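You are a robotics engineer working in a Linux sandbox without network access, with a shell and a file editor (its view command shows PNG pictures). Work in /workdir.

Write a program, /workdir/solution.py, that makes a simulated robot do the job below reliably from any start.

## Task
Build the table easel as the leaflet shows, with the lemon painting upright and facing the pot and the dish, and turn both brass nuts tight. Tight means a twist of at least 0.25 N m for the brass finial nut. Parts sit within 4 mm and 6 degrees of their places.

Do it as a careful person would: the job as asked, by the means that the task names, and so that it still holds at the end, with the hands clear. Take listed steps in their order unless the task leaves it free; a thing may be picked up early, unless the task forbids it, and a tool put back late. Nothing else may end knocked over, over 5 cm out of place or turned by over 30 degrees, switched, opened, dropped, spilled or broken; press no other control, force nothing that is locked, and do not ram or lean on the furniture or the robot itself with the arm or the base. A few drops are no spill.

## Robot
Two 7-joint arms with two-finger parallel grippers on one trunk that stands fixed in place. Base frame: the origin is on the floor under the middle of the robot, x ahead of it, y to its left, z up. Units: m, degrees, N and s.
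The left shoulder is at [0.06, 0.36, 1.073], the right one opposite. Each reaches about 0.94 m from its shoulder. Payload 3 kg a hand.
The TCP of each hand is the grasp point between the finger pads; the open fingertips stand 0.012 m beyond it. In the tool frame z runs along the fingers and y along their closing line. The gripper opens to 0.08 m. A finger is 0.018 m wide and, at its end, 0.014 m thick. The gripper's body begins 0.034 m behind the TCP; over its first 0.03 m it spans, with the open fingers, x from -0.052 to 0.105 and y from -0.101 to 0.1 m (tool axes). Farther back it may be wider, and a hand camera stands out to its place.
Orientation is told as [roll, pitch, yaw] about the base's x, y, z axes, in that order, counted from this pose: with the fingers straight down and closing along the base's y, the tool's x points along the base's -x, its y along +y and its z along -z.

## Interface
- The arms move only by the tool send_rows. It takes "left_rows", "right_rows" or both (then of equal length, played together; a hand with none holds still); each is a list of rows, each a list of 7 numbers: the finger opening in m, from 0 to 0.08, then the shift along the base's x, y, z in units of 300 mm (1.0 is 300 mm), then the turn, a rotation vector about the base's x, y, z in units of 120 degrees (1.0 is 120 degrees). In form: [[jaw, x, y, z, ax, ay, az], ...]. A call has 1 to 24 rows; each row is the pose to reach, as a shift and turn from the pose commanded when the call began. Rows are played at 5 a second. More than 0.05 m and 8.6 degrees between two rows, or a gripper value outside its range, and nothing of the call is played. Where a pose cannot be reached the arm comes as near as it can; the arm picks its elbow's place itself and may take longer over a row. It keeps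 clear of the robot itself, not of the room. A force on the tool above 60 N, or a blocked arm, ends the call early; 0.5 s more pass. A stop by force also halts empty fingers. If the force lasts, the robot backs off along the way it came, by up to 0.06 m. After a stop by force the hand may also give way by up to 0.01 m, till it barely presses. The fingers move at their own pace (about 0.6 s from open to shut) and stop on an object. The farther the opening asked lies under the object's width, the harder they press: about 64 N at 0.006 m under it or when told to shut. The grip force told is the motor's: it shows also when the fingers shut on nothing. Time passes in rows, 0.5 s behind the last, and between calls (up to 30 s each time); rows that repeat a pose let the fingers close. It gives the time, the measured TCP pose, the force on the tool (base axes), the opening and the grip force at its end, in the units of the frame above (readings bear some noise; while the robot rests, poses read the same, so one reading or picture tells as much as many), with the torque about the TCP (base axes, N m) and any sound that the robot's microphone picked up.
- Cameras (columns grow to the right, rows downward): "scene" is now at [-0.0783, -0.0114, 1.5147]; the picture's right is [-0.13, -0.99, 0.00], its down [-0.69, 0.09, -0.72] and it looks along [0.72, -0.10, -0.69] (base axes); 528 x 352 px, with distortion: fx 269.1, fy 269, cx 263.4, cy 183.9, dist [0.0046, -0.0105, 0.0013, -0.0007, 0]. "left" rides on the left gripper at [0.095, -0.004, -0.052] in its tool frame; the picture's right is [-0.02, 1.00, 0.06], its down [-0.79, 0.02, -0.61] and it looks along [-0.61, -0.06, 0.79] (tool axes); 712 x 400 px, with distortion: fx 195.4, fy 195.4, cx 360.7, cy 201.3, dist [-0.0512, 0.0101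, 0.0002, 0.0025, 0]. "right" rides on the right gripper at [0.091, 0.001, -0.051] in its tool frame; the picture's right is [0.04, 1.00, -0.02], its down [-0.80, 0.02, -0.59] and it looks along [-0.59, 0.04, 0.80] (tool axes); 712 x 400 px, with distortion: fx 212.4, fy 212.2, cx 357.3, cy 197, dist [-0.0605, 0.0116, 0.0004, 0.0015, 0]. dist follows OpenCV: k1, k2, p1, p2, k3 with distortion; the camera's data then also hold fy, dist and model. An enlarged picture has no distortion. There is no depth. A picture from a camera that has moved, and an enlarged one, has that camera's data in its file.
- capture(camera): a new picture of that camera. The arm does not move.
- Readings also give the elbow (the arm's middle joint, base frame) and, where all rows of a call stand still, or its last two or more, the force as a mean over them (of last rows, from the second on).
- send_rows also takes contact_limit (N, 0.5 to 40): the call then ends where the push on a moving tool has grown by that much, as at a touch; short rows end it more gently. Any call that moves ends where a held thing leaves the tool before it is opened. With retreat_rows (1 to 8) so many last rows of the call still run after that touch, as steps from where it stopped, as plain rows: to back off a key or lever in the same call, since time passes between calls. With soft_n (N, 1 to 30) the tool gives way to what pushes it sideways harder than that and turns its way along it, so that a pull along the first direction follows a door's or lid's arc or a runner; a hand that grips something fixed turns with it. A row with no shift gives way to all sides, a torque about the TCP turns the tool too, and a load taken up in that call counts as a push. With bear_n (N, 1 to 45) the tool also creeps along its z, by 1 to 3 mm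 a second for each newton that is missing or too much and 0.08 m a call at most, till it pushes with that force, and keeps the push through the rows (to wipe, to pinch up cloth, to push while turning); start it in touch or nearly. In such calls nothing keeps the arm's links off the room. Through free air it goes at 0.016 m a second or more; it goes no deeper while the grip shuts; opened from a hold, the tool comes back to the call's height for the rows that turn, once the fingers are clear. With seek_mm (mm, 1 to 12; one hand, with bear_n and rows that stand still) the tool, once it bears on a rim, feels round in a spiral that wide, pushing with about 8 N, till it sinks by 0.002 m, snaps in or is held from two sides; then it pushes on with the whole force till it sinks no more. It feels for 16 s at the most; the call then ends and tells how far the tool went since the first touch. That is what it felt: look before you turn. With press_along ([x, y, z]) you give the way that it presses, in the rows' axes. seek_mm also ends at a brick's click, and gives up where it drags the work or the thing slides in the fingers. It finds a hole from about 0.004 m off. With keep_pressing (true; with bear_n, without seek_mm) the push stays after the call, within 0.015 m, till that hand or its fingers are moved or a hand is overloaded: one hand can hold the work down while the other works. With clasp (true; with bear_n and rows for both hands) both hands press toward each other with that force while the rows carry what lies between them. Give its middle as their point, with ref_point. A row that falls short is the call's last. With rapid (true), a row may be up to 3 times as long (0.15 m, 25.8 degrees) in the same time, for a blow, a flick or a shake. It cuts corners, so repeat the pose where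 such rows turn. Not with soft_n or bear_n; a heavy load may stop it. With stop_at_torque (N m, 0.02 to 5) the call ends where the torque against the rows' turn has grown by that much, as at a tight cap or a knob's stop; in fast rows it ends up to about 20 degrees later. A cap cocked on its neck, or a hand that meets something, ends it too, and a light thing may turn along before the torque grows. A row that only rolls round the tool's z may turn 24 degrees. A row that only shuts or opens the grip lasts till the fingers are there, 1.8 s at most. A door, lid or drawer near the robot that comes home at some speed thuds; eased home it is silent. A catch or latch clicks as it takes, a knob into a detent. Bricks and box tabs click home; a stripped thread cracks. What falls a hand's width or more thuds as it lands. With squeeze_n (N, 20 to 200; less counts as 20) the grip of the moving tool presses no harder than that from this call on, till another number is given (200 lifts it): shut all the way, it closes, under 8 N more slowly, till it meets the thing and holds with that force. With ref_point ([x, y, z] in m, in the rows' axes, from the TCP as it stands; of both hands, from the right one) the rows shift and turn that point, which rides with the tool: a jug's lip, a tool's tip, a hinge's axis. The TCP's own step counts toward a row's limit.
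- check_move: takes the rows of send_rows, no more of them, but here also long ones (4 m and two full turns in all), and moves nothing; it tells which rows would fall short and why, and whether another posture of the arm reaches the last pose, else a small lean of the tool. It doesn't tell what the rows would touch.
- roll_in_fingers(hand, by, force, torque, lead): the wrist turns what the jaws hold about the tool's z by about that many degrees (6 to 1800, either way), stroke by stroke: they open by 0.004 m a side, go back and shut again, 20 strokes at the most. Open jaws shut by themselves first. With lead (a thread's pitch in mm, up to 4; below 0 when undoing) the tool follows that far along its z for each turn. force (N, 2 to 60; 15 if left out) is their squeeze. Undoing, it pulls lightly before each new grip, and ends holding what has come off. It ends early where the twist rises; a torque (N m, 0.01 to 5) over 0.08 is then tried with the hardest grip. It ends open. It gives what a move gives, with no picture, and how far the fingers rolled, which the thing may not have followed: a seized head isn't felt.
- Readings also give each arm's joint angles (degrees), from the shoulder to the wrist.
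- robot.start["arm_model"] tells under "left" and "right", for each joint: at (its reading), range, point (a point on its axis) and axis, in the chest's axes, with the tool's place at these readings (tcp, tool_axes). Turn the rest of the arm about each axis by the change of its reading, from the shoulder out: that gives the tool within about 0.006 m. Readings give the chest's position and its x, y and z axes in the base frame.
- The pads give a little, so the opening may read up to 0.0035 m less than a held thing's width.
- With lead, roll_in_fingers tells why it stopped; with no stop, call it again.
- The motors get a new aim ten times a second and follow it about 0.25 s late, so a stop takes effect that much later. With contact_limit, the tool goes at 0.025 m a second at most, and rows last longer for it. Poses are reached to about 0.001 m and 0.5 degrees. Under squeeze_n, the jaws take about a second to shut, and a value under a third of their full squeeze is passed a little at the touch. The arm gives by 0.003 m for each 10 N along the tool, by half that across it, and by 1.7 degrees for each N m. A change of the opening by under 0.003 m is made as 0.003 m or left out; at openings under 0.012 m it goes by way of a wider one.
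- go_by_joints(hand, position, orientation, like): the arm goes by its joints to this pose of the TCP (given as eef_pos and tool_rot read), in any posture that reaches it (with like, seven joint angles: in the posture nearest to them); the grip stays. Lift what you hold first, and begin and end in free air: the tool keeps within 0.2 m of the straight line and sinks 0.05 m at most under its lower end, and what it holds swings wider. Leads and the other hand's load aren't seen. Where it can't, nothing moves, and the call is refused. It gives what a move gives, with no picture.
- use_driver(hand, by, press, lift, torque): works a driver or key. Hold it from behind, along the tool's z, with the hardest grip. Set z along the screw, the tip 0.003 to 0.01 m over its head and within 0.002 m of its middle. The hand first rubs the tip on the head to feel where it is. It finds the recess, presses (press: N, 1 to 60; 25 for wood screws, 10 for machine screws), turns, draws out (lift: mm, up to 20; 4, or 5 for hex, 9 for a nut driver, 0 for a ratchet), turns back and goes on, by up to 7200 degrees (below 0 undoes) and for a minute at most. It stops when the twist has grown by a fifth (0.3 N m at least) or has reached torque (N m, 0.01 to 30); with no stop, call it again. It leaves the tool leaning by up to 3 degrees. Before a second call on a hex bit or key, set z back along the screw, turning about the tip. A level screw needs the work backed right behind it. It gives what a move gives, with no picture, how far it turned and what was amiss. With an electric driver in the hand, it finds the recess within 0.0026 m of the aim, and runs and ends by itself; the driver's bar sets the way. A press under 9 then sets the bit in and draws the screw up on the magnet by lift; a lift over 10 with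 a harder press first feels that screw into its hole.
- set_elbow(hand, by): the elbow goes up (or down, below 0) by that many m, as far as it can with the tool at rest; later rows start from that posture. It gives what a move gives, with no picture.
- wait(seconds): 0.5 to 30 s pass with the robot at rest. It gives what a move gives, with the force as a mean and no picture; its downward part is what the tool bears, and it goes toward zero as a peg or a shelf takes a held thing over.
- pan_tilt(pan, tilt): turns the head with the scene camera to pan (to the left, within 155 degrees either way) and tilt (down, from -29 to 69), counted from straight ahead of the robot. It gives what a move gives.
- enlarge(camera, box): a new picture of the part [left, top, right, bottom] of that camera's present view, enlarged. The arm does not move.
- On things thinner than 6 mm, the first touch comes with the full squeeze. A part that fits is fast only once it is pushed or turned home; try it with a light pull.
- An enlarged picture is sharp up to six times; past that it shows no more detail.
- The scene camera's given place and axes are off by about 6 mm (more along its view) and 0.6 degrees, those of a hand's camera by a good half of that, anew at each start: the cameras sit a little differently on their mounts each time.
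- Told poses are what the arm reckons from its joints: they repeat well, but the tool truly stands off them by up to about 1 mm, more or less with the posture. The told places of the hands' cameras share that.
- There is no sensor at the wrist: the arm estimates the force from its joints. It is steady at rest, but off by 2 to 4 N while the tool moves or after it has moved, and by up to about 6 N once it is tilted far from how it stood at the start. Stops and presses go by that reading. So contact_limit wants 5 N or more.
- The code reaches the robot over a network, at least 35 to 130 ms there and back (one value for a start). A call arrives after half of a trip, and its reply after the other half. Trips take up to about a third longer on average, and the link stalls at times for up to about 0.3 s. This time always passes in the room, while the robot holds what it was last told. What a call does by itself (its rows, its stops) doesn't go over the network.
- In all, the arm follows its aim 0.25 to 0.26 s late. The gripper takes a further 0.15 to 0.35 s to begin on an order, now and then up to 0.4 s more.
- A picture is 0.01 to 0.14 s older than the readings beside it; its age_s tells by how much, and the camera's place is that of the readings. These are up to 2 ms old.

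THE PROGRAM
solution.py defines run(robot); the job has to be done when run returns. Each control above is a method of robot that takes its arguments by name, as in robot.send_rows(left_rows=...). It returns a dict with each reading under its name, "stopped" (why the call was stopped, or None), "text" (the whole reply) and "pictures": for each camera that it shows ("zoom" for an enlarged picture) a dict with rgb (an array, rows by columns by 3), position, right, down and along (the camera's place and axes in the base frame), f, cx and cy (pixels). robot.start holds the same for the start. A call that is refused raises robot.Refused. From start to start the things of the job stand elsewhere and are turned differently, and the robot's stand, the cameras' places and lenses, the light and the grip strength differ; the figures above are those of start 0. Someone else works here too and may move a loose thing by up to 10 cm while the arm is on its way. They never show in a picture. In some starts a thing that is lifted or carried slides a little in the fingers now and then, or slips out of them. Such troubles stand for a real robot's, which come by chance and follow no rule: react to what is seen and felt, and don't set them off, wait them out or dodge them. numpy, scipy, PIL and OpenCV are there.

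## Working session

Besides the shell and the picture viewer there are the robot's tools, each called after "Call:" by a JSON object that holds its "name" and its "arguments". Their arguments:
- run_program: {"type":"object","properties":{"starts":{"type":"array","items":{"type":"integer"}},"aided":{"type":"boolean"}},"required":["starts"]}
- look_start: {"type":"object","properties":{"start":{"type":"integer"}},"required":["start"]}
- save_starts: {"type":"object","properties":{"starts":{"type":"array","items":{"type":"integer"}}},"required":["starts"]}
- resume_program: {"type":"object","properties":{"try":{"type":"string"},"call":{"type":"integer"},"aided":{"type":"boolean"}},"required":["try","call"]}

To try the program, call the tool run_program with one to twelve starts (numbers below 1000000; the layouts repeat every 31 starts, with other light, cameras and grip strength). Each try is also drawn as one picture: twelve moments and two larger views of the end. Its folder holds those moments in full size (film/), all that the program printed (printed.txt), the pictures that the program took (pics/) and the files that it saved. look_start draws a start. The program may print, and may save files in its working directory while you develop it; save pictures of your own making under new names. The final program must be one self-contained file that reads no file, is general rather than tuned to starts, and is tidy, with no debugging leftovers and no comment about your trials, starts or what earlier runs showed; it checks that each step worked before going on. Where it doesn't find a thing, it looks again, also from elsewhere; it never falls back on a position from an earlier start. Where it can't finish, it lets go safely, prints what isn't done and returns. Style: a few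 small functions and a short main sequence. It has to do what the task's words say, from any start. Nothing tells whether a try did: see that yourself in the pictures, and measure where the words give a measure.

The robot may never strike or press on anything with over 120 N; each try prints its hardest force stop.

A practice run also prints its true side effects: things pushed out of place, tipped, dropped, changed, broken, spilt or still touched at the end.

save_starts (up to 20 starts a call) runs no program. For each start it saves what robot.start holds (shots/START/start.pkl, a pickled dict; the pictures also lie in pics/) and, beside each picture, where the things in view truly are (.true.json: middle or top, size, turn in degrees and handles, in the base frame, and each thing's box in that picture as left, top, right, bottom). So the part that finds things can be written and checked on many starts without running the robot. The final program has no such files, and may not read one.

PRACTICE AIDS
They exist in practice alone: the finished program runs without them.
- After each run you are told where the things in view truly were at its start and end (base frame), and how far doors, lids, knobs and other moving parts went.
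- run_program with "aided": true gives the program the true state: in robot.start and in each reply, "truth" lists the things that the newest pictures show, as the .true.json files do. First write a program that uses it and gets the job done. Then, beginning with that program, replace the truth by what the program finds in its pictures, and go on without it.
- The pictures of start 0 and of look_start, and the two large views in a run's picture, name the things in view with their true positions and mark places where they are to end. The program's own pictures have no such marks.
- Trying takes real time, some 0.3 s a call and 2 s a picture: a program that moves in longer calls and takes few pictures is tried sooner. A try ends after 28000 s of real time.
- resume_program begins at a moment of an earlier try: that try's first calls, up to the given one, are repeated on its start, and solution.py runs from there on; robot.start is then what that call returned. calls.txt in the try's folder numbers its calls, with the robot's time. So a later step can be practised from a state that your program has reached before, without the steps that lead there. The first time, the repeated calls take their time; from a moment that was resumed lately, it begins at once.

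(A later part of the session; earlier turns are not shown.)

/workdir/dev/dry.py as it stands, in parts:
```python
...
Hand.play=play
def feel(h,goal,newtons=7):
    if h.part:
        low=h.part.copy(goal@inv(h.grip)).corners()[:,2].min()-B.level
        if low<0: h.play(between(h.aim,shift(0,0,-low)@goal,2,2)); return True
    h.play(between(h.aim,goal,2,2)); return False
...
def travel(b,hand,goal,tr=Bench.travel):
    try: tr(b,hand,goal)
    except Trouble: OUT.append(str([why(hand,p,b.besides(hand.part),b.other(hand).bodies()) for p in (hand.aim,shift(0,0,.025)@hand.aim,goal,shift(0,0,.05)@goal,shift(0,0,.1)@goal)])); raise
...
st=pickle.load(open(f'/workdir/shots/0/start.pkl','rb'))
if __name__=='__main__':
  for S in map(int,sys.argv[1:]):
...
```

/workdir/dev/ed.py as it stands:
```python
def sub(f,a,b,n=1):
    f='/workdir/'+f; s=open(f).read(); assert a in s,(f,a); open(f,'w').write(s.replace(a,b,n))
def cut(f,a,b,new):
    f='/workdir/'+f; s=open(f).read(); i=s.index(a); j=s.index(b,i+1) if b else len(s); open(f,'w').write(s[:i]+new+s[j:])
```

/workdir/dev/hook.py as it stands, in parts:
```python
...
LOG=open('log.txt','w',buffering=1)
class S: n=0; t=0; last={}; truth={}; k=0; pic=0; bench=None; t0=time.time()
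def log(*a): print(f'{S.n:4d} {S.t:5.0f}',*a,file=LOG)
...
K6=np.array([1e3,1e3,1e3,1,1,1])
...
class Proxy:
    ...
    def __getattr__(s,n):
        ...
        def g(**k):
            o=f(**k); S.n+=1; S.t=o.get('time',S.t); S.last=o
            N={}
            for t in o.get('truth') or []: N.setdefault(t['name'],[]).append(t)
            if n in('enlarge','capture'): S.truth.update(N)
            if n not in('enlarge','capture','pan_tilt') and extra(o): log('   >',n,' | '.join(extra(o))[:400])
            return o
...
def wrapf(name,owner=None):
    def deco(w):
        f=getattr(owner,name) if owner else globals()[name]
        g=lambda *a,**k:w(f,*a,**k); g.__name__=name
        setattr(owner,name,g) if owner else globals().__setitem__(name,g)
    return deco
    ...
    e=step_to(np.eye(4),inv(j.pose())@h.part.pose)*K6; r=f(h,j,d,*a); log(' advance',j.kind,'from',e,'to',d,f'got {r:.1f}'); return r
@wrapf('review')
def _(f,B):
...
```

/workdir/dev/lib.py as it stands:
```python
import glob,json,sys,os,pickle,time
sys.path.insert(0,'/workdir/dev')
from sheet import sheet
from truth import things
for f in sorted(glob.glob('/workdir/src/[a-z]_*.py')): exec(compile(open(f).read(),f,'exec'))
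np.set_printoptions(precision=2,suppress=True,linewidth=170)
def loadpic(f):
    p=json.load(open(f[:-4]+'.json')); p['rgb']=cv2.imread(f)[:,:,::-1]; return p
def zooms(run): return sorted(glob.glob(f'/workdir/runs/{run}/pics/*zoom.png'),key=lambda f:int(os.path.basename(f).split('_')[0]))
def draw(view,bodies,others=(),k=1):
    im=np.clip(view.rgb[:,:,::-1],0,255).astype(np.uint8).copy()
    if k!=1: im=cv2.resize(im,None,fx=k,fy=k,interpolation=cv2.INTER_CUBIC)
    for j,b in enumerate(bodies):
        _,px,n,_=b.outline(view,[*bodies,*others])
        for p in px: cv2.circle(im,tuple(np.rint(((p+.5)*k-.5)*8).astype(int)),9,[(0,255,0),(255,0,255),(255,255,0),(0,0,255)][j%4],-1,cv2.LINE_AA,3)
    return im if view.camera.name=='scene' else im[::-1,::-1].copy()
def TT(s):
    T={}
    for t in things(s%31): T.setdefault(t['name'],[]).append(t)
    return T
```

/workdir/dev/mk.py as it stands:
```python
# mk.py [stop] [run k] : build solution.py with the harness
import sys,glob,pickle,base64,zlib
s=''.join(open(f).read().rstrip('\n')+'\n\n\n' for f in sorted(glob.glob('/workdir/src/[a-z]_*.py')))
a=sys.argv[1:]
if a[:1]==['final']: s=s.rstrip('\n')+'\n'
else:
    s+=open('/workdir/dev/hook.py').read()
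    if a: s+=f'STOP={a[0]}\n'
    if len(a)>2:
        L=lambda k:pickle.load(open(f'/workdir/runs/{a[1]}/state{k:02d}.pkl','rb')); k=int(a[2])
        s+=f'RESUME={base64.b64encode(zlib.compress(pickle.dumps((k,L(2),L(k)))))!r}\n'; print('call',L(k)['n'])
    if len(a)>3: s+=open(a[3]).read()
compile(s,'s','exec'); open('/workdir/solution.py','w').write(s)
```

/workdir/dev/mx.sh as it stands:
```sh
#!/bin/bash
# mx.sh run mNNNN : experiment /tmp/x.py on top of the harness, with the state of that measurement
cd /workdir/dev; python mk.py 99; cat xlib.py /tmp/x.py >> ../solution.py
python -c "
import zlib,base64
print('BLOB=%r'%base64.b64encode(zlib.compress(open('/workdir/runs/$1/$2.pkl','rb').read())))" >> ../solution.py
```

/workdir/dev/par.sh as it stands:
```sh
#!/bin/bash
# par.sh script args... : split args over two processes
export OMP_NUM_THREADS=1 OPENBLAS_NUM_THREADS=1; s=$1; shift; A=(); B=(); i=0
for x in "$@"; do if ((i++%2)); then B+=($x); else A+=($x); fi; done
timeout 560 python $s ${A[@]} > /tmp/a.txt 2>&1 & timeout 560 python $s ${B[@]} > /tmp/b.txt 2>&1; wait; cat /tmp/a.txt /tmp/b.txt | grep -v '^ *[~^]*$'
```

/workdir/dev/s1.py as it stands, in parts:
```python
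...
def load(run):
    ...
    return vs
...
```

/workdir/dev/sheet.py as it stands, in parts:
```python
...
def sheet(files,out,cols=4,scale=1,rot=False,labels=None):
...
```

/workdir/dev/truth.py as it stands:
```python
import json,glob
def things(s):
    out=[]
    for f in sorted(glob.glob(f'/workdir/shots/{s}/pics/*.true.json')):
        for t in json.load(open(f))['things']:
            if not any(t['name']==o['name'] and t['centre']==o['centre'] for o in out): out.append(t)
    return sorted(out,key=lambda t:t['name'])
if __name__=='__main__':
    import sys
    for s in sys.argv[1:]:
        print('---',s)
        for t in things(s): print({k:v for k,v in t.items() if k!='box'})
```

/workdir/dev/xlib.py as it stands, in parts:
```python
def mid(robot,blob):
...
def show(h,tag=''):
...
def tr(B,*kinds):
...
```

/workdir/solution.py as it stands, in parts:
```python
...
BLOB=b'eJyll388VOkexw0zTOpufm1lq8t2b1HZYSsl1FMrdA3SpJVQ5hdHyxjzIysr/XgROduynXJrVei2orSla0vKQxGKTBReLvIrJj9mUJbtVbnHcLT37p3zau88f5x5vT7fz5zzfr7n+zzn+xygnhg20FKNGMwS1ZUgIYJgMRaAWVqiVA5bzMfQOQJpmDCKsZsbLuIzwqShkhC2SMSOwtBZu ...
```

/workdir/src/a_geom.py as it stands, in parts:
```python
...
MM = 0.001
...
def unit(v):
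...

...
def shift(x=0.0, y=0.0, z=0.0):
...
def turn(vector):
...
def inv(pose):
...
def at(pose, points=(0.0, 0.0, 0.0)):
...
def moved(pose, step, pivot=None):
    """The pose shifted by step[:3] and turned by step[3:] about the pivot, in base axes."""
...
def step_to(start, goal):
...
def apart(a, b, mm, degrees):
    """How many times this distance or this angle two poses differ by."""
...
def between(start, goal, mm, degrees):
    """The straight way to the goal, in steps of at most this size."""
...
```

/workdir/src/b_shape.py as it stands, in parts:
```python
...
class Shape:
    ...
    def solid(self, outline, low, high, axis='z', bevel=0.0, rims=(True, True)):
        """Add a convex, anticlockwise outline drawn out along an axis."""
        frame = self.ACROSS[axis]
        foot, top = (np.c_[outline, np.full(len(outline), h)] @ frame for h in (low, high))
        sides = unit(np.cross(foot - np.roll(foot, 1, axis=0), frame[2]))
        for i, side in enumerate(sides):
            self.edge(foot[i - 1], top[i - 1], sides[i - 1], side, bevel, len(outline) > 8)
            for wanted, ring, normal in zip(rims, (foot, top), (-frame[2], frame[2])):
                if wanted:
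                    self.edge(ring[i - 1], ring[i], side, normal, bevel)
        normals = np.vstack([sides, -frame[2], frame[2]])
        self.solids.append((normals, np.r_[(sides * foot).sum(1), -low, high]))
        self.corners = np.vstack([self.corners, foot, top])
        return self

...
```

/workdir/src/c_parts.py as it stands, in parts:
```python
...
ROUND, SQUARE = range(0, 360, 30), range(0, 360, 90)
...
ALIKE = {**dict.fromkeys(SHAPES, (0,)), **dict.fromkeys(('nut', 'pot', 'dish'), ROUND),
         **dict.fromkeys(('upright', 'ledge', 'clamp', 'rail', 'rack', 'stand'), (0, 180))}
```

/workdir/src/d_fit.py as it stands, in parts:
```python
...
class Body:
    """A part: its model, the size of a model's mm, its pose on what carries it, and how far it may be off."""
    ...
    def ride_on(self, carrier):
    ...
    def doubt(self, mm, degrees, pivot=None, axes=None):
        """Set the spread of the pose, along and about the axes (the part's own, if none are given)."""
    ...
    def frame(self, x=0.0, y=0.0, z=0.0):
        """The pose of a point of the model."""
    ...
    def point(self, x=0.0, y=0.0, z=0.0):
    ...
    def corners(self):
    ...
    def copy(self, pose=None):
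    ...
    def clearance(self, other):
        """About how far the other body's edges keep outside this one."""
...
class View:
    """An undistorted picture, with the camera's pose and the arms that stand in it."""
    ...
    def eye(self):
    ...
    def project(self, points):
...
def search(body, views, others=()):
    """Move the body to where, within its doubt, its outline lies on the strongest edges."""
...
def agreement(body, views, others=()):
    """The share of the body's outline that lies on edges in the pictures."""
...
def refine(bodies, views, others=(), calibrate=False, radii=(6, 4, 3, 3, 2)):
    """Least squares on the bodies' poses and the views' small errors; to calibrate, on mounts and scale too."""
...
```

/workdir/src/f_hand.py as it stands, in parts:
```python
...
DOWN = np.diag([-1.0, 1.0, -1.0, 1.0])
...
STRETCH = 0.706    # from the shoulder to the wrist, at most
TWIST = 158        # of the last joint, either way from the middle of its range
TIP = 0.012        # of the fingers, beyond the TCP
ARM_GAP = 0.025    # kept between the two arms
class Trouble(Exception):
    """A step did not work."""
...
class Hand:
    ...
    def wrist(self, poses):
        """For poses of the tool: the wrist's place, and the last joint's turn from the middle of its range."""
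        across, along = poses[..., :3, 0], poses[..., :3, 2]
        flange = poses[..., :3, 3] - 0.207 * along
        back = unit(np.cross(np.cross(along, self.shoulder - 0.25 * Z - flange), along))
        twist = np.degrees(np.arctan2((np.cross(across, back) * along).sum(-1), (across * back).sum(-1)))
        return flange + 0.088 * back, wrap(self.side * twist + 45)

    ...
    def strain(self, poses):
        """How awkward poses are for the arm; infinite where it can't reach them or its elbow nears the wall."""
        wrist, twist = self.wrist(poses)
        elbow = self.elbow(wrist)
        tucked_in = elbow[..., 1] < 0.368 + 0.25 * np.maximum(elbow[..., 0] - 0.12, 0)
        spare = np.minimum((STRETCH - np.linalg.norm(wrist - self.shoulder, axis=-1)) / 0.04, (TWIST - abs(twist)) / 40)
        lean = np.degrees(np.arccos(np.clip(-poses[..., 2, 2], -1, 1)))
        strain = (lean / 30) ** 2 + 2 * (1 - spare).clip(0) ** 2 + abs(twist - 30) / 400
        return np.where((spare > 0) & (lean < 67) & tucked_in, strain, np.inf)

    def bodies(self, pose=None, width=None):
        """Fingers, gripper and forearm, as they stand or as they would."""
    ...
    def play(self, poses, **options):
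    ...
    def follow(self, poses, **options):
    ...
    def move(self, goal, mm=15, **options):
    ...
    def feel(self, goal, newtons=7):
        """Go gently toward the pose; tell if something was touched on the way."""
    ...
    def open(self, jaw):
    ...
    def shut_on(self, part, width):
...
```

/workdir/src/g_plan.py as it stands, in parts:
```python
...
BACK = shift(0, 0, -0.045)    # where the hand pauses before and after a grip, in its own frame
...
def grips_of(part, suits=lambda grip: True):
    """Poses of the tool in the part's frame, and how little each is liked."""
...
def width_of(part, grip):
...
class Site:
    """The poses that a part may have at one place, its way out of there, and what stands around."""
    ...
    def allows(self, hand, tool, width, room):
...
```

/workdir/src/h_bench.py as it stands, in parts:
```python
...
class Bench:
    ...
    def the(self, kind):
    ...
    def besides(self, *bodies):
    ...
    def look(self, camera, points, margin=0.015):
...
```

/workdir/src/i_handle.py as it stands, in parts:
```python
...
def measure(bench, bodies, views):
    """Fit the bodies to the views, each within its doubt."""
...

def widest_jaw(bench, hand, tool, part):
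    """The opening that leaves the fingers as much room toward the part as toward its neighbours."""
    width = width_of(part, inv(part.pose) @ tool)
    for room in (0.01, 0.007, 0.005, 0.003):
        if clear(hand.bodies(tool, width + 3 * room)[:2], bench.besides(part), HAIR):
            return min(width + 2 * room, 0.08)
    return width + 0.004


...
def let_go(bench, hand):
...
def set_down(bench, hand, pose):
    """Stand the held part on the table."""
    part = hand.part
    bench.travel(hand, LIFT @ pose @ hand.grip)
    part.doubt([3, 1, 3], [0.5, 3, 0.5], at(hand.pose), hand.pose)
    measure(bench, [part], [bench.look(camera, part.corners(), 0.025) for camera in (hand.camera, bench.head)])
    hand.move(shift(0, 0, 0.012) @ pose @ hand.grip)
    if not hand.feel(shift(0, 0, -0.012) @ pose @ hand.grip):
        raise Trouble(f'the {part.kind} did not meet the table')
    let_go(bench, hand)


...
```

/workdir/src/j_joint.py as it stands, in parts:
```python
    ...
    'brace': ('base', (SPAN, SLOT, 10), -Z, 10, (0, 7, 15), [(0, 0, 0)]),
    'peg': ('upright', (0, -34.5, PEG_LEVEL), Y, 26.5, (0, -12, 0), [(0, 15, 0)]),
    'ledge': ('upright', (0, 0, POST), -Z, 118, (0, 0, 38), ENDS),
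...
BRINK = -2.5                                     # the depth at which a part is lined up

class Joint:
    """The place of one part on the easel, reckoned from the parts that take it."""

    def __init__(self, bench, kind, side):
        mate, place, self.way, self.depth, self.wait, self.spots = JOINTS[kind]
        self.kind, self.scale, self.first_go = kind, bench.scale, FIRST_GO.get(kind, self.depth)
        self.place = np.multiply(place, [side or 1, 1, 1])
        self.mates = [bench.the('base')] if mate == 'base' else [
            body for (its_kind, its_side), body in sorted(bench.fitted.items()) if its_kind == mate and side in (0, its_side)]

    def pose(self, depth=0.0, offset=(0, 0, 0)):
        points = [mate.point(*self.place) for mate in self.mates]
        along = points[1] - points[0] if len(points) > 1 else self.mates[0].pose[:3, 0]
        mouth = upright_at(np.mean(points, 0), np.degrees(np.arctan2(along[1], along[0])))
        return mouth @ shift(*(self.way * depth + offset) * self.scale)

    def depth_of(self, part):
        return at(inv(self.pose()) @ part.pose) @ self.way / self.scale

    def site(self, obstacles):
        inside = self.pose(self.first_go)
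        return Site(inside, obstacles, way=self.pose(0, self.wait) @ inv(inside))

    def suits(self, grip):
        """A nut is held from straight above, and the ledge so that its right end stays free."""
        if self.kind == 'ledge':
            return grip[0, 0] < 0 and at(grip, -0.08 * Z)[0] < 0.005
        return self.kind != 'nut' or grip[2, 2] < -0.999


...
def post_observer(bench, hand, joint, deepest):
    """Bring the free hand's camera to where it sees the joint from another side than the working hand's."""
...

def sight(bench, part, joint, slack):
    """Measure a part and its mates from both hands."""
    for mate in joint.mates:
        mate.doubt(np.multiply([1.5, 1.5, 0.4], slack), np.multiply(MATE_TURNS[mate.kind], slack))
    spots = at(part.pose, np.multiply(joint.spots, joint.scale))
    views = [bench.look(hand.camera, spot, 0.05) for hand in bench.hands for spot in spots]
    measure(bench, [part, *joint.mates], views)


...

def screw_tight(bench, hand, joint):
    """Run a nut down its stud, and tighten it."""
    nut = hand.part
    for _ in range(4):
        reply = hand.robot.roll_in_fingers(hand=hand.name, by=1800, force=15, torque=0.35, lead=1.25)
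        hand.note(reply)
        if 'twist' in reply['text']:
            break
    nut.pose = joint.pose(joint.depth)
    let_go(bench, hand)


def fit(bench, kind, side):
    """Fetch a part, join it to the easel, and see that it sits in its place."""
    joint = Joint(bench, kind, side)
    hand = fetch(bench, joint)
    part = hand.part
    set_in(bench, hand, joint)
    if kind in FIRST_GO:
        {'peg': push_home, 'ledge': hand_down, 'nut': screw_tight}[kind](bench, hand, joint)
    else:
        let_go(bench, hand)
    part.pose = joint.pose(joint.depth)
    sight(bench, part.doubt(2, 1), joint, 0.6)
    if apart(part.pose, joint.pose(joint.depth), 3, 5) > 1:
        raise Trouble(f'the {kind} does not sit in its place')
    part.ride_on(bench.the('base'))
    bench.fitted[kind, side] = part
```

```bash
cd /workdir/dev && cat > rm.py <<'E'
# offline replay of measurements
from lib import *
class Cam:
    def __init__(s,n,m): s.name=n; s.mount=m
def loadm(run,n):
    d=f'/workdir/runs/{run}'; m=pickle.load(open(f'{d}/m{n:04d}.pkl','rb')); Zs=zooms(run)
    en=[int(l.split()[0]) for l in open(d+'/calls.txt') if 'enlarge' in l]; en=en[len(en)-len(Zs):]
    off=m.get('off',0) if m['views'][0][0] in en else {'021_start8':265}[run]
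    things=[Body(*t[:3]) for t in m['things']]; bodies=[]
    for k,p,s,pv,sp in m['bodies']: b=Body(k,p,s); b.pivot,b.spread=pv,sp; bodies.append(b)
    views=[View(loadpic(Zs[en.index(c+off)]),Cam(nm,mt),[Body(k,p,MM) for k,p in bl]) for c,nm,mt,bl in m['views']]
    return bodies,views,things+bodies
def crop(v,bodies,things,p,k=3,w=712,h=400):
    im=draw(v,bodies,things,k); im=im if v.camera.name=='scene' else im[::-1,::-1]
    im=cv2.getRectSubPix(np.ascontiguousarray(im),(w,h),tuple(v.project(p)*k)); return im if v.camera.name=='scene' else im[::-1,::-1].copy()
if __name__=='__main__':
    ims=[]
    for n in sys.argv[2:]:
        b,vs,t=loadm(sys.argv[1],int(n))
        for x in b: search(x,vs,t)
        refine(b,vs,t)
        ims+=[crop(v,b,t,b[0].point(0,0,8),2.5) for v in vs[::len(vs)//2]]
    sheet(ims,'/tmp/s.jpg',2)
E
python rm.py 014_start8 97 146 231
```

```text
(no output)
```

View /tmp/s.jpg

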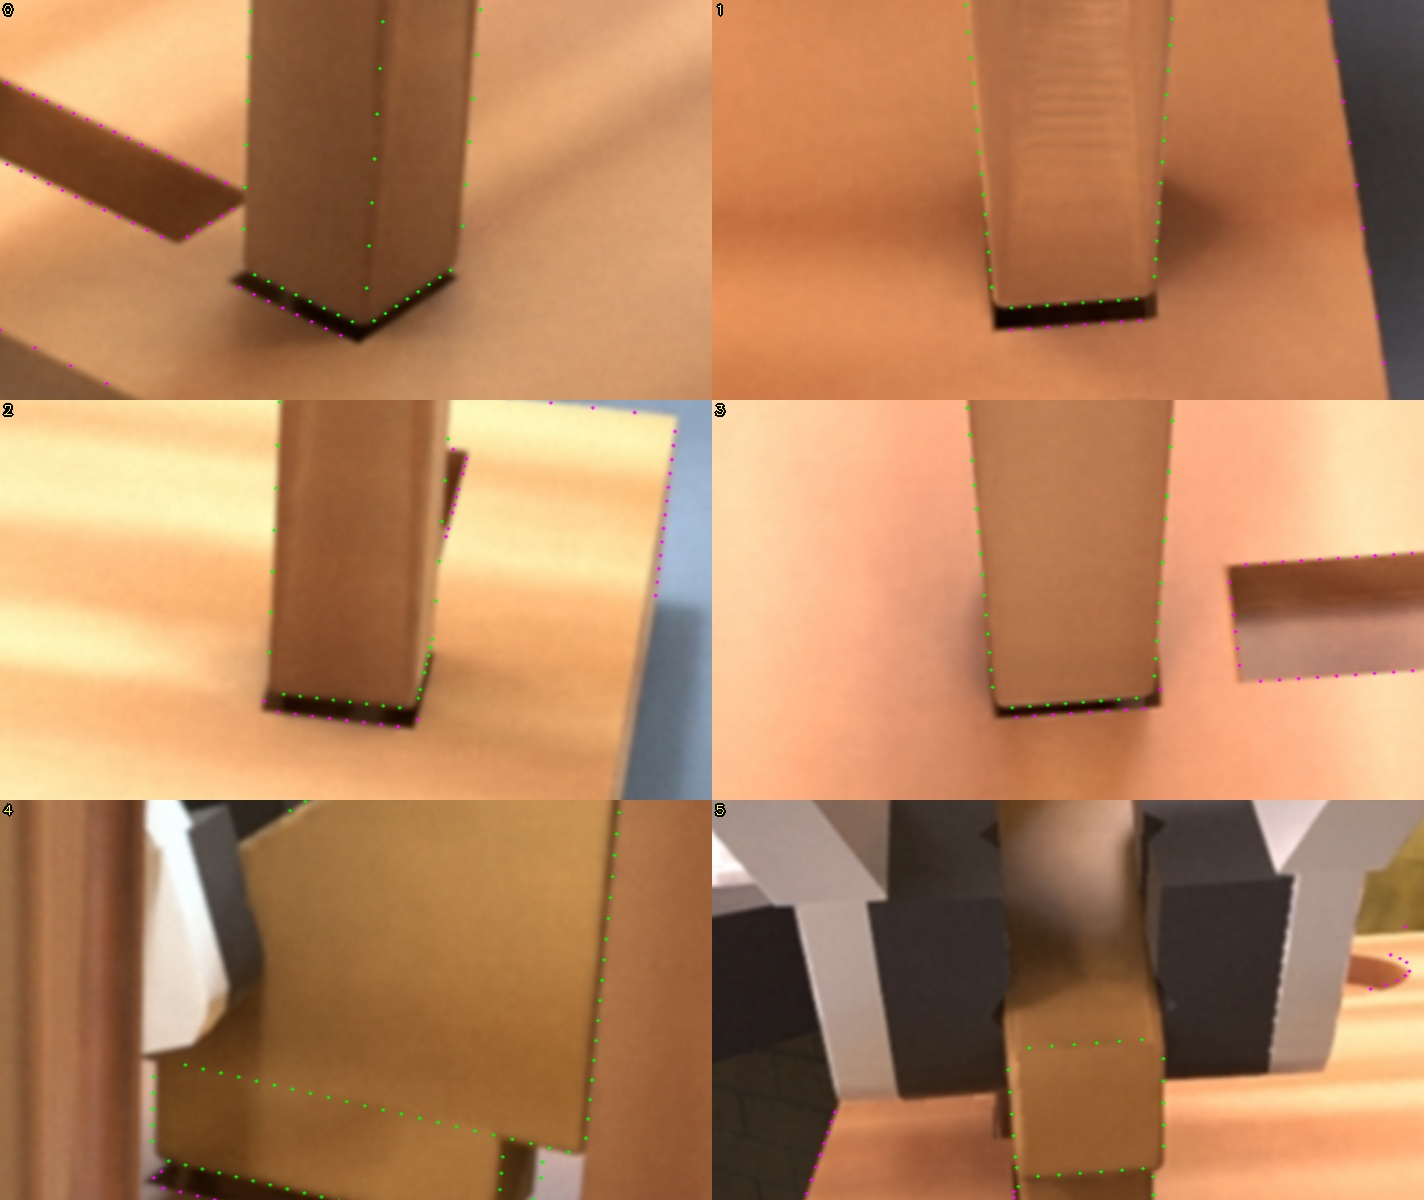

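```bash
cd /workdir/dev && cat > /tmp/x.py <<'E'
def run(robot):
    B=mid(Proxy(robot),BLOB); L,R=B.hands; R.jaw=0; kind=B.things[-2].kind
    a=shift(0,0,.003)@R.aim; show(R,'start'); rng=np.random.default_rng(1)
    for i,(x,y,yaw) in enumerate(((0,0,0),(.6,0,0),(-.6,0,0),(0,.6,0),(0,-.6,0),(1.2,0,0),(-1,1,0),(0,-1.5,1),(-1.5,-1,-1))):
        g=moved(a,np.array([x*MM,y*MM,0,0,0,yaw]))
        R.move(shift(0,0,at(a)[2]-at(R.aim)[2]+.002)@R.aim,4); R.follow([shift(.002,.002,.002)@g,g]); p0=at(R.pose)
        R.feel(shift(0,0,-.008)@g); d=at(a)[2]-at(R.pose)[2]; t=S.t
        if d<.006: R.play([R.aim]*3,bear_n=9,seek_mm=3,press_along=[0,0,-1])
        else: R.feel(shift(0,0,-.03)@g)
        log('RES',x,y,yaw,'from',(p0-at(a))*1e3,'first',round(d*1e3,1),'end',step_to(a,R.pose)*K6,'t',round(S.t-t),S.last['right_ft_force'],S.last['stopped']); tr(B,'base')
        if i==0: a=shift(*(at(R.pose)-at(a))*[1,1,0])@a
E
./mx.sh 014_start8 m0097
```

```text
(no output)
```

Call:
{"name": "resume_program", "arguments": {"try": "014_start8", "call": 99, "aided": true}}

```text
start 8: the program crashed; ended at 153 s after 4 calls; force stops 0; side effects: easel post is still touched; picture: runs/022_start8/film.png
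truly, at the start (base frame, m): easel base middle [0.744, -0.038, 0.759], turned -88.0 degrees; easel upright middle [0.75, -0.23, 0.859], turned 68.0 degrees; easel brace middle [0.697, -0.208, 0.79], turned -112.0 degrees; ledge peg middle [0.596, -0.292, 0.75], turned 33.0 degrees; easel upright middle [0.729, -0.281, 0.859], turned -21.0 degrees; easel brace middle [0.676, -0.259, 0.79], turned -112.0 degrees; ledge peg middle [0.566, -0.228, 0.75], turned -74.0 degrees; easel ledge middle [0.772, 0.132, 0.754], turned -9.0 degrees; lemon painting middle [0.618, 0.243, 0.793], turned 118.0 degrees; dark clamp bar middle [0.828, 0.204, 0.753], turned -7.0 degrees; easel head rail middle [0.837, 0.295, 0.752], turned -7.0 degrees; blue water pot middle [0.648, -0.351, 0.766], turned -1.0 degrees; white paint dish middle [0.882, -0.363, 0.755], turned 11.0 degrees; brass finial nut middle [0.549, -0.311, 0.752], turned -60.0 degrees; brass finial nut middle [0.558, -0.157, 0.752], turned -98.0 degrees; parts block middle [0.709, -0.243, 0.761], turned -112.0 degrees
truly, at the end (base frame, m): easel base middle [0.62, -0.055, 0.759], turned -142.0 degrees; easel upright middle [0.75, -0.23, 0.859], turned 68.0 degrees; easel brace middle [0.697, -0.207, 0.79], turned -112.0 degrees; ledge peg middle [0.596, -0.292, 0.75], turned 33.0 degrees; easel upright middle [0.695, -0.029, 0.879], turned 38.0 degrees; easel brace middle [0.676, -0.259, 0.79], turned -112.0 degrees; ledge peg middle [0.566, -0.228, 0.75], turned -74.0 degrees; easel ledge middle [0.772, 0.132, 0.754], turned -9.0 degrees; lemon painting middle [0.618, 0.243, 0.793], turned 118.0 degrees; dark clamp bar middle [0.828, 0.204, 0.753], turned -7.0 degrees; easel head rail middle [0.837, 0.295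, 0.752], turned -7.0 degrees; blue water pot middle [0.648, -0.351, 0.766], turned -1.0 degrees; white paint dish middle [0.882, -0.363, 0.755], turned 11.0 degrees; brass finial nut middle [0.549, -0.311, 0.752], turned -60.0 degrees; brass finial nut middle [0.522, -0.38, 0.752], turned -143.0 degrees; slotted block middle [0.618, 0.243, 0.756], turned -62.0 degrees
Traceback (most recent call last):
  File "solution.py", line 1521, in run
    a=shift(0,0,.003)@R.aim; show(R,'start'); rng=np.random.default_rng(1)
                             ~~~~^^^^^^^^^^^
  File "solution.py", line 1515, in show
    l=S.last;n=h.name; log(tag,at(h.pose)*1000,'F',l[n+'_ft_force'],'T',l[n+'_torque'],'w',l[n+'_width'])
                                                   ~^^^^^^^^^^^^^^^
KeyError: 'right_ft_force'
```

Call:
{"name": "resume_program", "arguments": {"try": "014_start8", "call": 232, "aided": true}}

```text
start 8: the program crashed; ended at 300 s after 4 calls; force stops 0; side effects: easel brace is still touched; picture: runs/023_start8/film.png
truly, at the start (base frame, m): easel base middle [0.744, -0.038, 0.759], turned -88.0 degrees; easel upright middle [0.75, -0.23, 0.859], turned 68.0 degrees; easel brace middle [0.697, -0.208, 0.79], turned -112.0 degrees; ledge peg middle [0.596, -0.292, 0.75], turned 33.0 degrees; easel upright middle [0.729, -0.281, 0.859], turned -21.0 degrees; easel brace middle [0.676, -0.259, 0.79], turned -112.0 degrees; ledge peg middle [0.566, -0.228, 0.75], turned -74.0 degrees; easel ledge middle [0.772, 0.132, 0.754], turned -9.0 degrees; lemon painting middle [0.618, 0.243, 0.793], turned 118.0 degrees; dark clamp bar middle [0.828, 0.204, 0.753], turned -7.0 degrees; easel head rail middle [0.837, 0.295, 0.752], turned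 -7.0 degrees; blue water pot middle [0.648, -0.351, 0.766], turned -1.0 degrees; white paint dish middle [0.882, -0.363, 0.755], turned 11.0 degrees; brass finial nut middle [0.549, -0.311, 0.752], turned -60.0 degrees; brass finial nut middle [0.558, -0.157, 0.752], turned -98.0 degrees; parts block middle [0.709, -0.243, 0.761], turned -112.0 degrees
truly, at the end (base frame, m): easel base middle [0.62, -0.055, 0.759], turned -142.0 degrees; easel upright middle [0.577, -0.12, 0.859], turned 38.0 degrees; easel brace middle [0.599, -0.148, 0.796], turned -143.0 degrees; ledge peg middle [0.596, -0.292, 0.75], turned 33.0 degrees; easel upright middle [0.694, -0.028, 0.859], turned 38.0 degrees; easel brace middle [0.717, -0.057, 0.787], turned -142.0 degrees; ledge peg middle [0.566, -0.228, 0.75], turned -74.0 degrees; easel ledge middle [0.772, 0.132, 0.754], turned -9.0 degrees; lemon painting middle [0.618, 0.243, 0.793], turned 118.0 degrees; dark clamp bar middle [0.828, 0.204, 0.753], turned -7.0 degrees; easel head rail middle [0.837, 0.295, 0.752], turned -7.0 degrees; blue water pot middle [0.648, -0.351, 0.766], turned -1.0 degrees; white paint dish middle [0.882, -0.363, 0.755], turned 11.0 degrees; brass finial nut middle [0.549, -0.311, 0.752], turned -60.0 degrees; brass finial nut middle [0.522, -0.38, 0.752], turned -143.0 degrees; parts block middle [0.709, -0.243, 0.761], turned -112.0 degrees
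Traceback (most recent call last):
  File "solution.py", line 1521, in run
    a=shift(0,0,.003)@R.aim; show(R,'start'); rng=np.random.default_rng(1)
                             ~~~~^^^^^^^^^^^
  File "solution.py", line 1515, in show
    l=S.last;n=h.name; log(tag,at(h.pose)*1000,'F',l[n+'_ft_force'],'T',l[n+'_torque'],'w',l[n+'_width'])
                                                   ~^^^^^^^^^^^^^^^
KeyError: 'right_ft_force'
```

```bash
cd /workdir/runs; for r in 022 023; do grep -v "stopped in row\|feel" ${r}_start8/log.txt | cut -c11-330| sed 's/  */ /g'; tail -3 ${r}_start8/printed.txt; done
```

```text
    l=S.last;n=h.name; log(tag,at(h.pose)*1000,'F',l[n+'_ft_force'],'T',l[n+'_torque'],'w',l[n+'_width'])
                                                   ~^^^^^^^^^^^^^^^
KeyError: 'right_ft_force'
    l=S.last;n=h.name; log(tag,at(h.pose)*1000,'F',l[n+'_ft_force'],'T',l[n+'_torque'],'w',l[n+'_width'])
                                                   ~^^^^^^^^^^^^^^^
KeyError: 'right_ft_force'
```

```bash
cd /workdir/dev && sed -i 's/S.last=o$/S.last={**s.r.start,**S.last,**o}/' hook.py && grep -c 's.r.start,' hook.py && ./mx.sh 014_start8 m0097
```

```text
1
```

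Call:
{"name": "resume_program", "arguments": {"try": "014_start8", "call": 99, "aided": true}}

```text
start 8: the program ran to its end; ended at 243 s after 49 calls; force stops 0; side effects: easel post is still touched; picture: runs/024_start8/film.png
truly, at the start (base frame, m): easel base middle [0.744, -0.038, 0.759], turned -88.0 degrees; easel upright middle [0.75, -0.23, 0.859], turned 68.0 degrees; easel brace middle [0.697, -0.208, 0.79], turned -112.0 degrees; ledge peg middle [0.596, -0.292, 0.75], turned 33.0 degrees; easel upright middle [0.729, -0.281, 0.859], turned -21.0 degrees; easel brace middle [0.676, -0.259, 0.79], turned -112.0 degrees; ledge peg middle [0.566, -0.228, 0.75], turned -74.0 degrees; easel ledge middle [0.772, 0.132, 0.754], turned -9.0 degrees; lemon painting middle [0.618, 0.243, 0.793], turned 118.0 degrees; dark clamp bar middle [0.828, 0.204, 0.753], turned -7.0 degrees; easel head rail middle [0.837, 0.295, 0.752], turned -7.0 degrees; blue water pot middle [0.648, -0.351, 0.766], turned -1.0 degrees; white paint dish middle [0.882, -0.363, 0.755], turned 11.0 degrees; brass finial nut middle [0.549, -0.311, 0.752], turned -60.0 degrees; brass finial nut middle [0.558, -0.157, 0.752], turned -98.0 degrees; parts block middle [0.709, -0.243, 0.761], turned -112.0 degrees
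truly, at the end (base frame, m): easel base middle [0.62, -0.051, 0.759], turned -143.0 degrees; easel upright middle [0.75, -0.23, 0.859], turned 68.0 degrees; easel brace middle [0.697, -0.207, 0.79], turned -112.0 degrees; ledge peg middle [0.596, -0.292, 0.75], turned 33.0 degrees; easel upright middle [0.694, -0.028, 0.861], turned 37.0 degrees; easel brace middle [0.676, -0.259, 0.79], turned -112.0 degrees; ledge peg middle [0.566, -0.228, 0.75], turned -74.0 degrees; easel ledge middle [0.772, 0.132, 0.754], turned -9.0 degrees; lemon painting middle [0.618, 0.243, 0.793], turned 118.0 degrees; dark clamp bar middle [0.828, 0.204, 0.753], turned -7.0 degrees; easel head rail middle [0.837, 0.295, 0.752], turned -7.0 degrees; blue water pot middle [0.648, -0.351, 0.766], turned -1.0 degrees; white paint dish middle [0.882, -0.363, 0.755], turned 11.0 degrees; brass finial nut middle [0.549, -0.311, 0.752], turned -60.0 degrees; brass finial nut middle [0.522, -0.38, 0.752], turned -143.0 degrees; slotted block middle [0.618, 0.243, 0.756], turned -62.0 degrees
```

```bash
cd /workdir/runs; for r in 024; do grep -v "stopped in row\|feel " ${r}_start8/log.txt | cut -c11-330| sed 's/  */ /g'; tail -3 ${r}_start8/printed.txt; done
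```

```text
 start [695. -28.9 956.8] F [0.6, 0.6, 0.6] T [-0.01, 0.01, 0.01] w 0.016
 truth base [([0.62, -0.055, 0.759], -142.0, 0)]
 truth base [([0.62, -0.055, 0.759], -142.0, 0)]
 truth base [([0.62, -0.055, 0.759], -142.0, 0)]
 > send_rows the right tool went since the first touch: [0.0001, -0.0027, -0.0001]
 RES 0 0.6 0 from [-0.9 0. -0.1] first 1.7 end [-0.1 -2.2 -1.7 0.9 -0. -0.7] t 17 [0.7, 2.4, 8.6] None
 truth base [([0.62, -0.055, 0.759], -142.0, 0)]
 truth base [([0.62, -0.055, 0.759], -142.0, 0)]
 > send_rows the right tool went since the first touch: [0.0002, -0.0022, -0.0001]
 RES 1.2 0 0 from [ 1.3 -0.3 -0.6] first 1.6 end [ 2. -2.1 -1.8 0.5 -0.1 -0.9] t 17 [-0.3, 2.3, 4.4] None
 truth base [([0.62, -0.055, 0.759], -142.0, 0)]
 truth base [([0.62, -0.055, 0.759], -142.0, 0)]
 truth base [([0.62, -0.055, 0.759], -142.0, 0)]
 truth base [([0.62, -0.051, 0.759], -143.0, 0)]
```

```bash
cd /workdir/runs; for r in 024; do grep  "RES\|went" ${r}_start8/log.txt | sed 's/stopped in.*//' | cut -c11-330| sed 's/  */ /g'; done
```

```text
 RES 0 0 0 from [ 0.1 -0.2 1. ] first 7.4 end [ -0.5 0.4 -22.4 -0.1 -0.1 0. ] t 3 [-0.7, -0.9, 0.7] 
 RES 0.6 0 0 from [ 0.3 -0.5 -0.4] first 8.1 end [ 0.8 0.2 -22.3 -0.1 -0.1 0. ] t 3 [1.3, -0.7, 2.4] 
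 RES -0.6 0 0 from [-0.3 -0.3 0.1] first 8.1 end [ 0.1 0.1 -22.3 -0.1 0. 0. ] t 3 [-0.4, 0.6, 2.5] 
 > send_rows the right tool went since the first touch: [0.0001, -0.0027, -0.0001]
 RES 0 0.6 0 from [-0.9 0. -0.1] first 1.7 end [-0.1 -2.2 -1.7 0.9 -0. -0.7] t 17 [0.7, 2.4, 8.6] None
 RES 0 -0.6 0 from [ 0.6 -1. -4.8] first 13.0 end [ -0.3 -1.4 -22.5 -0.3 0. 1. ] t 2 [0.2, 1.0, 2.5] 
 > send_rows the right tool went since the first touch: [0.0002, -0.0022, -0.0001]
 RES 1.2 0 0 from [ 1.3 -0.3 -0.6] first 1.6 end [ 2. -2.1 -1.8 0.5 -0.1 -0.9] t 17 [-0.3, 2.3, 4.4] None
 RES -1 1 0 from [-0.2 -0.3 -2.3] first 11.7 end [ -1.6 -0.7 -22.5 -0.8 -0.1 0.7] t 2 [0.6, 1.1, 2.1] 
 RES 0 -1.5 1 from [-0.3 -1.7 -0.2] first 8.5 end [ 0. -1.5 -22.8 -0. 0.4 1. ] t 3 [1.2, -0.4, 1.3] 
 RES -1.5 -1 -1 from [-1.7 -0.9 0.4] first 8.0 end [ -0.6 -1.2 -21.1 0.1 0.2 -0.9] t 3 [2.7, 1.7, 0.2] 
```

```bash
cd /workdir/dev && python - <<'E'
from ed import *
sub('src/b_shape.py',"""        sides = unit(np.cross(foot - np.roll(foot, 1, axis=0), frame[2]))
""","""        sides = unit(np.cross(foot - np.roll(foot, 1, axis=0), frame[2]))
        normals, offsets = np.vstack([sides, -frame[2], frame[2]]), np.r_[(sides * foot).sum(1), -low, high]
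        self.edges = self.edges[(self.edges[:, :3] @ normals.T - offsets).max(1) > 0.01]
""")
cut('src/b_shape.py',"        normals = np.vstack([sides, -frame[2], frame[2]])\n","        self.corners = np.vstack","        self.solids.append((normals, offsets))\n")
E
cat > r1.py <<'E'
from rm import *
import lib
SEQ=[[72,77,82,87,92,97,104,109,114,119],[146,151,156,161],[187,190,193,196,199,202],[228,231,235,238,241,244]]
def old(b,vs,t):
    for x in b: search(x,vs,t)
    refine(b,vs,t)
def seq(b,vs,t):
    b=b[::-1]
    for i,x in enumerate(b): search(x,vs,t); refine(b[:i+1],vs,t)
def seq2(b,vs,t):
    b=b[::-1]
    for i,x in enumerate(b): search(x,vs,t); refine(b[:i+1],vs,t,radii=(6,4,3,2) if i==0 else (3,3,2,2))
f=globals()[sys.argv[1]]; rng=np.random.default_rng(0)
for S in SEQ:
    Q=[];A=[]
    for n in S*2:
        b,vs,t=loadm('014_start8',n); H=vs[-1].told
        if not Q: f(b,vs,t); off=inv(H)@b[0].pose; B0=b[1].pose; b,vs,t=loadm('014_start8',n)
        nom=H@off; b[0].pose=moved(nom,b[0].spread@rng.normal(size=6)*.3,b[0].pivot); b[1].pose=moved(B0,b[1].spread@rng.normal(size=6)*.5)
        f(b,vs,t); Q.append(step_to(inv(B0)@nom,inv(b[1].pose)@b[0].pose)*[1e3,1e3,1e3,1,1,1]); A.append([agreement(x,vs,t) for x in b])
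    Q=np.array(Q); print(sys.argv[1],b[0].kind,'std',Q.std(0),'agree',np.mean(A,0))
E
for m in old seq seq2; do python r1.py $m; done
```

```text
old upright std [0.21 0.4  0.46 0.15 0.04 0.26] agree [0.81 0.93]
old upright std [0.07 0.08 1.06 0.02 0.04 0.16] agree [0.98 0.93]
old brace std [0.13 0.28 0.11 0.08 0.18 0.18] agree [0.83 0.85]
old brace std [0.21 0.2  0.22 0.12 0.11 0.22] agree [0.83 0.7 ]
seq upright std [0.2  0.41 0.5  0.05 0.03 0.23] agree [0.81 0.93]
seq upright std [0.06 0.09 0.88 0.02 0.06 0.18] agree [0.98 0.96]
seq brace std [0.16 0.32 0.11 0.1  0.12 0.15] agree [0.85 0.86]
seq brace std [0.24 0.24 0.2  0.17 0.09 0.28] agree [0.82 0.75]
seq2 upright std [0.18 0.34 0.86 0.05 0.03 0.19] agree [0.8  0.93]
seq2 upright std [0.07 0.1  2.33 0.01 0.04 0.09] agree [0.97 0.94]
seq2 brace std [0.2  0.37 0.11 0.16 0.12 0.14] agree [0.83 0.85]
seq2 brace std [0.27 0.29 0.2  0.11 0.13 0.33] agree [0.84 0.71]
```

```bash
cd /workdir/dev && python - <<'E'
from ed import *
F='src/f_hand.py'
sub(F,"""        spare = np.minimum((STRETCH - np.linalg.norm(wrist - self.shoulder, axis=-1)) / 0.04, (TWIST - abs(twist)) / 40)
""","""        to_flange = unit(poses[..., :3, 3] - FLANGE * poses[..., :3, 2] - wrist)
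        bend = np.degrees(np.arcsin((unit(wrist - elbow) * to_flange).sum(-1).clip(-1, 1)))
        spare = np.min([(STRETCH - np.linalg.norm(wrist - self.shoulder, axis=-1)) / 0.04,
                        (TWIST - abs(twist)) / 40, (bend + OVERBEND) / 25], axis=0)
""")
sub(F,"- 0.207 * along","- FLANGE * along")
sub(F,"TIP = 0.012 ","OVERBEND = 13      # of the wrist, past straight\nFLANGE = 0.207     # from the TCP back to the wrist's height\nTIP = 0.012 ")
J='src/j_joint.py'
cut(J,"def sight(bench","def screw_tight",'''def sight(bench, part, joint, slack=1.0):
    """Measure a part and its mates from both hands."""
    for mate in joint.mates:
        mate.doubt([2, 2, 0.6 * slack], MATE_TURNS[mate.kind])
    spots = np.multiply(joint.spots, joint.scale)
    ends = np.stack([at(part.pose, spots), at(joint.pose(max(joint.depth_of(part), 0)), spots)], 1)
    measure(bench, [part, *joint.mates], [bench.look(hand.camera, both, 0.045) for hand in bench.hands for both in ends])


def line_up(hand, joint, offset):
    """Bring the held part right before its place, correcting the arm until it gets there."""
    target, tips = joint.pose(BRINK, offset), np.multiply(joint.spots, [1, 1, 0]) * joint.scale
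    run_up = joint.pose(2 * BRINK) @ inv(joint.pose(BRINK))
    for _ in range(5):
        error = step_to(hand.part.pose, target) * [1, 1, 1, 1, 1, ALIKE[joint.kind] is not ROUND]
        across = np.cross(at(target, tips) - at(hand.part.pose, tips), target[:3, :3] @ joint.way)
        if np.linalg.norm(across, axis=1).max() < 0.3 * MM and np.abs(error[3:]).max() < 0.6:
            return
        goal = moved(hand.aim, error, hand.part.point())
        hand.follow(between(hand.aim, run_up @ goal, 8, 3) + between(run_up @ goal, goal, 2, 2))


def advance(hand, joint, depth, newtons):
    """Take the part along its way to this depth, or till it bears; tell how deep it is."""
    for _ in range(4):
        rest = depth - joint.depth_of(hand.part)
        if rest < 1 or hand.feel(joint.pose(rest) @ inv(joint.pose()) @ hand.aim, newtons):
            break
    if apart(hand.aim, hand.pose, 2, 1) > 1:
        hand.play([hand.pose] * 2)
    return joint.depth_of(hand.part)


def lend_hand(bench, hand, part, grips, poses):
    """The free hand takes hold of a part of the easel, as far as it can be from the working hand in these poses."""
    free, arm = bench.other(hand), [body for pose in poses for body in hand.bodies(pose)]
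    site = Site(part.pose, bench.besides(part), way=np.eye(4))

    def cost(grip):
        tool = part.pose @ grip
        if not site.allows(free, tool, width_of(part, grip), 6 * MM):
            return np.inf
        gap = min(min(a.clearance(b), b.clearance(a)) for a in free.bodies(tool, 0.07) for b in arm)
        return free.strain(tool) - 200 * min(gap, 0.035)

    grip = min(grips, key=cost)
    if not cost(grip) < 3:
        raise Trouble(f'the {free.name} hand cannot hold the {part.kind}')
    free.jaw = widest_jaw(bench, free, part.pose @ grip, part)
    bench.travel(free, part.pose @ grip @ BACK)
    if free.feel(part.pose @ grip):
        raise Trouble(f'the fingers met something on their way to the {part.kind}')
    free.shut_on(part, width_of(part, grip))
    return free


def hold_down(bench, hand, joint):
    """The free hand presses the upright that is to take a peg down on to the table."""
    upright = joint.mates[0]
    free = lend_hand(bench, hand, upright, grips_of(upright)[0], [joint.pose(joint.first_go) @ hand.grip, pusher(joint, joint.depth)])
    free.play([free.aim] * 5, bear_n=40, keep_pressing=True, press_along=[0, 0, -1])
    upright.ride_on(None)


def set_in(bench, hand, joint):
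    """Bring the held part to its place and slide it in, feeling for the opening if it meets the rim."""
    part = hand.part
    bench.travel(hand, joint.pose(0, joint.wait) @ hand.grip)
    post_observer(bench, hand, joint, joint.first_go)
    measure(bench, [held(hand)], [bench.look(each.camera, part.corners(), 0.025) for each in bench.hands])
    hand.move(joint.pose(0, joint.wait) @ hand.grip)
    beyond = 5 if joint.first_go == joint.depth or joint.kind == 'nut' else 0
    for count, offset in enumerate(DITHER @ np.array([X, np.cross(X, joint.way)])):
        if count % 3 == 0:
            hand.move(joint.pose(0, np.minimum(joint.wait, 38)) @ hand.grip, 8)
            sight(bench, held(hand, 0.6), joint)
        if joint.kind == 'peg' and count == 0:
            hold_down(bench, hand, joint)
            sight(bench, held(hand, 0.05), joint)
        line_up(hand, joint, offset)
        if advance(hand, joint, joint.first_go + beyond, 25 if joint.kind == 'peg' else 7 + count) > joint.first_go - 2.5:
            return
        hand.move(joint.pose(2 * BRINK - joint.depth_of(part)) @ inv(joint.pose()) @ hand.aim, 4)
    hand.move(joint.pose(0, joint.wait) @ hand.grip, 8)
    raise Trouble(f'the {joint.kind} does not go in')


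def pusher(joint, depth):
    """The pose in which the shut fingertips touch the end of a peg that is this deep in its hole."""
    return joint.pose(depth - 22) @ turn(Z * 90) @ turn(Y * -35) @ DOWN @ shift(0.008, 0, -0.01)


def push_home(bench, hand, joint):
    """Let go of a peg that has entered its hole, and push it in with the shut fingertips."""
    peg = hand.part
    let_go(bench, hand)
    hand.open(0)
    start = joint.depth_of(peg) - 7
    hand.move(pusher(joint, start) @ BACK)
    hand.move(pusher(joint, start), 8)
    hand.part, peg.carrier, peg.offset = peg, hand, inv(pusher(joint, 0)) @ joint.pose()
    advance(hand, joint, joint.depth + 3, 35)
    hand.move(pusher(joint, start), 4)
    hand.open(0)
    hand.move(hand.aim @ BACK)
    let_go(bench, bench.other(hand))


def hand_down(bench, hand, joint):
    """The other hand takes the ledge by its end, outside the uprights, and lowers it on to the pegs."""
    ledge = hand.part
    grip = shift(*np.multiply([94, 0, 13], ledge.scale)) @ turn(Z * 180) @ turn(Y * -48) @ DOWN
    other = lend_hand(bench, hand, ledge, [grip], [hand.pose])
    let_go(bench, hand)
    post_observer(bench, other, joint, joint.depth)
    for newtons in (7, 12):
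        if advance(other, joint, joint.depth + 5, newtons) > joint.depth - 3:
            break
    let_go(bench, other)


''')
sub(J,"(0, -12, 0), [(0, 15, 0)]","(0, -12, -14), [(0, 26, 0)]")
sub(J,"\n\n\nclass Joint","""
DITHER = np.array([(0, 0), (0, 0.6), (0, -0.6), (0, 0), (0.6, 0), (-0.6, 0), (0.7, 0.7), (-0.7, -0.7), (0.7, -0.7), (-0.7, 0.7)])
MATE_TURNS = {'base': [0, 0, 0.5], 'upright': [0.4, 0.4, 1], 'ledge': [1, 0.3, 0.5]}


class Joint""")
sub(J,"    sight(bench, part.doubt(2, 1), joint, 0.6)","    sight(bench, part.doubt(2, 1), joint)")
sub(J,"""    part.ride_on(bench.the('base'))
    bench.fitted[kind, side] = part
""","""    bench.fitted[kind, side] = part
    square_up(bench)
""")
sub(J,"def fit(bench",'''def square_up(bench):
    """Put the models of the fitted parts in their places on the base."""
    for step, part in bench.fitted.items():
        joint = Joint(bench, *step)
        part.ride_on(bench.the('base'))
        part.pose = joint.pose(joint.depth)


def fit(bench''')
I='src/i_handle.py'
sub(I,"""    part.doubt([3, 1, 3], [0.5, 3, 0.5], at(hand.pose), hand.pose)
    measure(bench, [part], [""","""    measure(bench, [held(hand)], [""")
sub(I,"def widest_jaw",'''def held(hand, slack=1.0):
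    """The hand's part, doubted by as much as it may have slid between the pads."""
    return hand.part.doubt(np.multiply([3, 1.5, 3], slack), np.multiply([0.5, 3, 0.5], slack), at(hand.pose), hand.pose)


def widest_jaw''')
sub('dev/hook.py',"@wrapf('review')","""@wrapf('line_up')
def _(f,h,j,o):
    E=[]; fo=h.follow
    def follow(*a,**k): fo(*a,**k); E.append((step_to(np.eye(4),inv(j.pose(BRINK,o))@h.part.pose)*K6)[[0,2 if j.kind=='peg' else 1,5]])
    h.follow=follow
    try: f(h,j,o)
    finally: del h.follow; log('  line',*E)
@wrapf('review')""")
sub('dev/hook.py',"            N={}\n","""            N={}
            if n=='send_rows': pickle.dump((S.n,{k:v for k,v in o.items() if k.startswith(('left','right'))}),ARM); ARM.flush()
""")
sub('dev/hook.py',"class S:","ARM=open('arm.pkl','wb')\nclass S:")
sub('dev/dry.py',"def feel(h,goal,newtons=7):","lib.sight=lambda *a:None\ndef feel(h,goal,newtons=7):")
E
./par.sh dry.py 8 4
```

```text
8 18s 753 Rnu0 Lba0 [0.62 -0.05 -143] Rup0 Rup0 Rbr20 Rbr20 Lba0 [0.64 -0.02 -103] Lpe35 Rup5 Rpe0 Lpe35 Rup5 Lle5 Rle48 Lpa5 Lcl10 Lra10 Rnu0 Rnu0 Lba0 [0.74 -0.04 -88] Rdi20 Rpo0
4 18s 771 Rpe0 Rnu0 Lba0 [0.61 -0.04 -143] Rup0 Rup0 Rbr20 Rbr20 Lba0 [0.64 -0.02 -103] Rpe30 Lup15 Rpe0 Lpe35 Rup10 Lle0 Rle48 Lpa5 Lcl0 Lra0 Rnu0 Rnu0 Lba5 [0.77 -0.01 -79] Rdi5 Rpo5
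```

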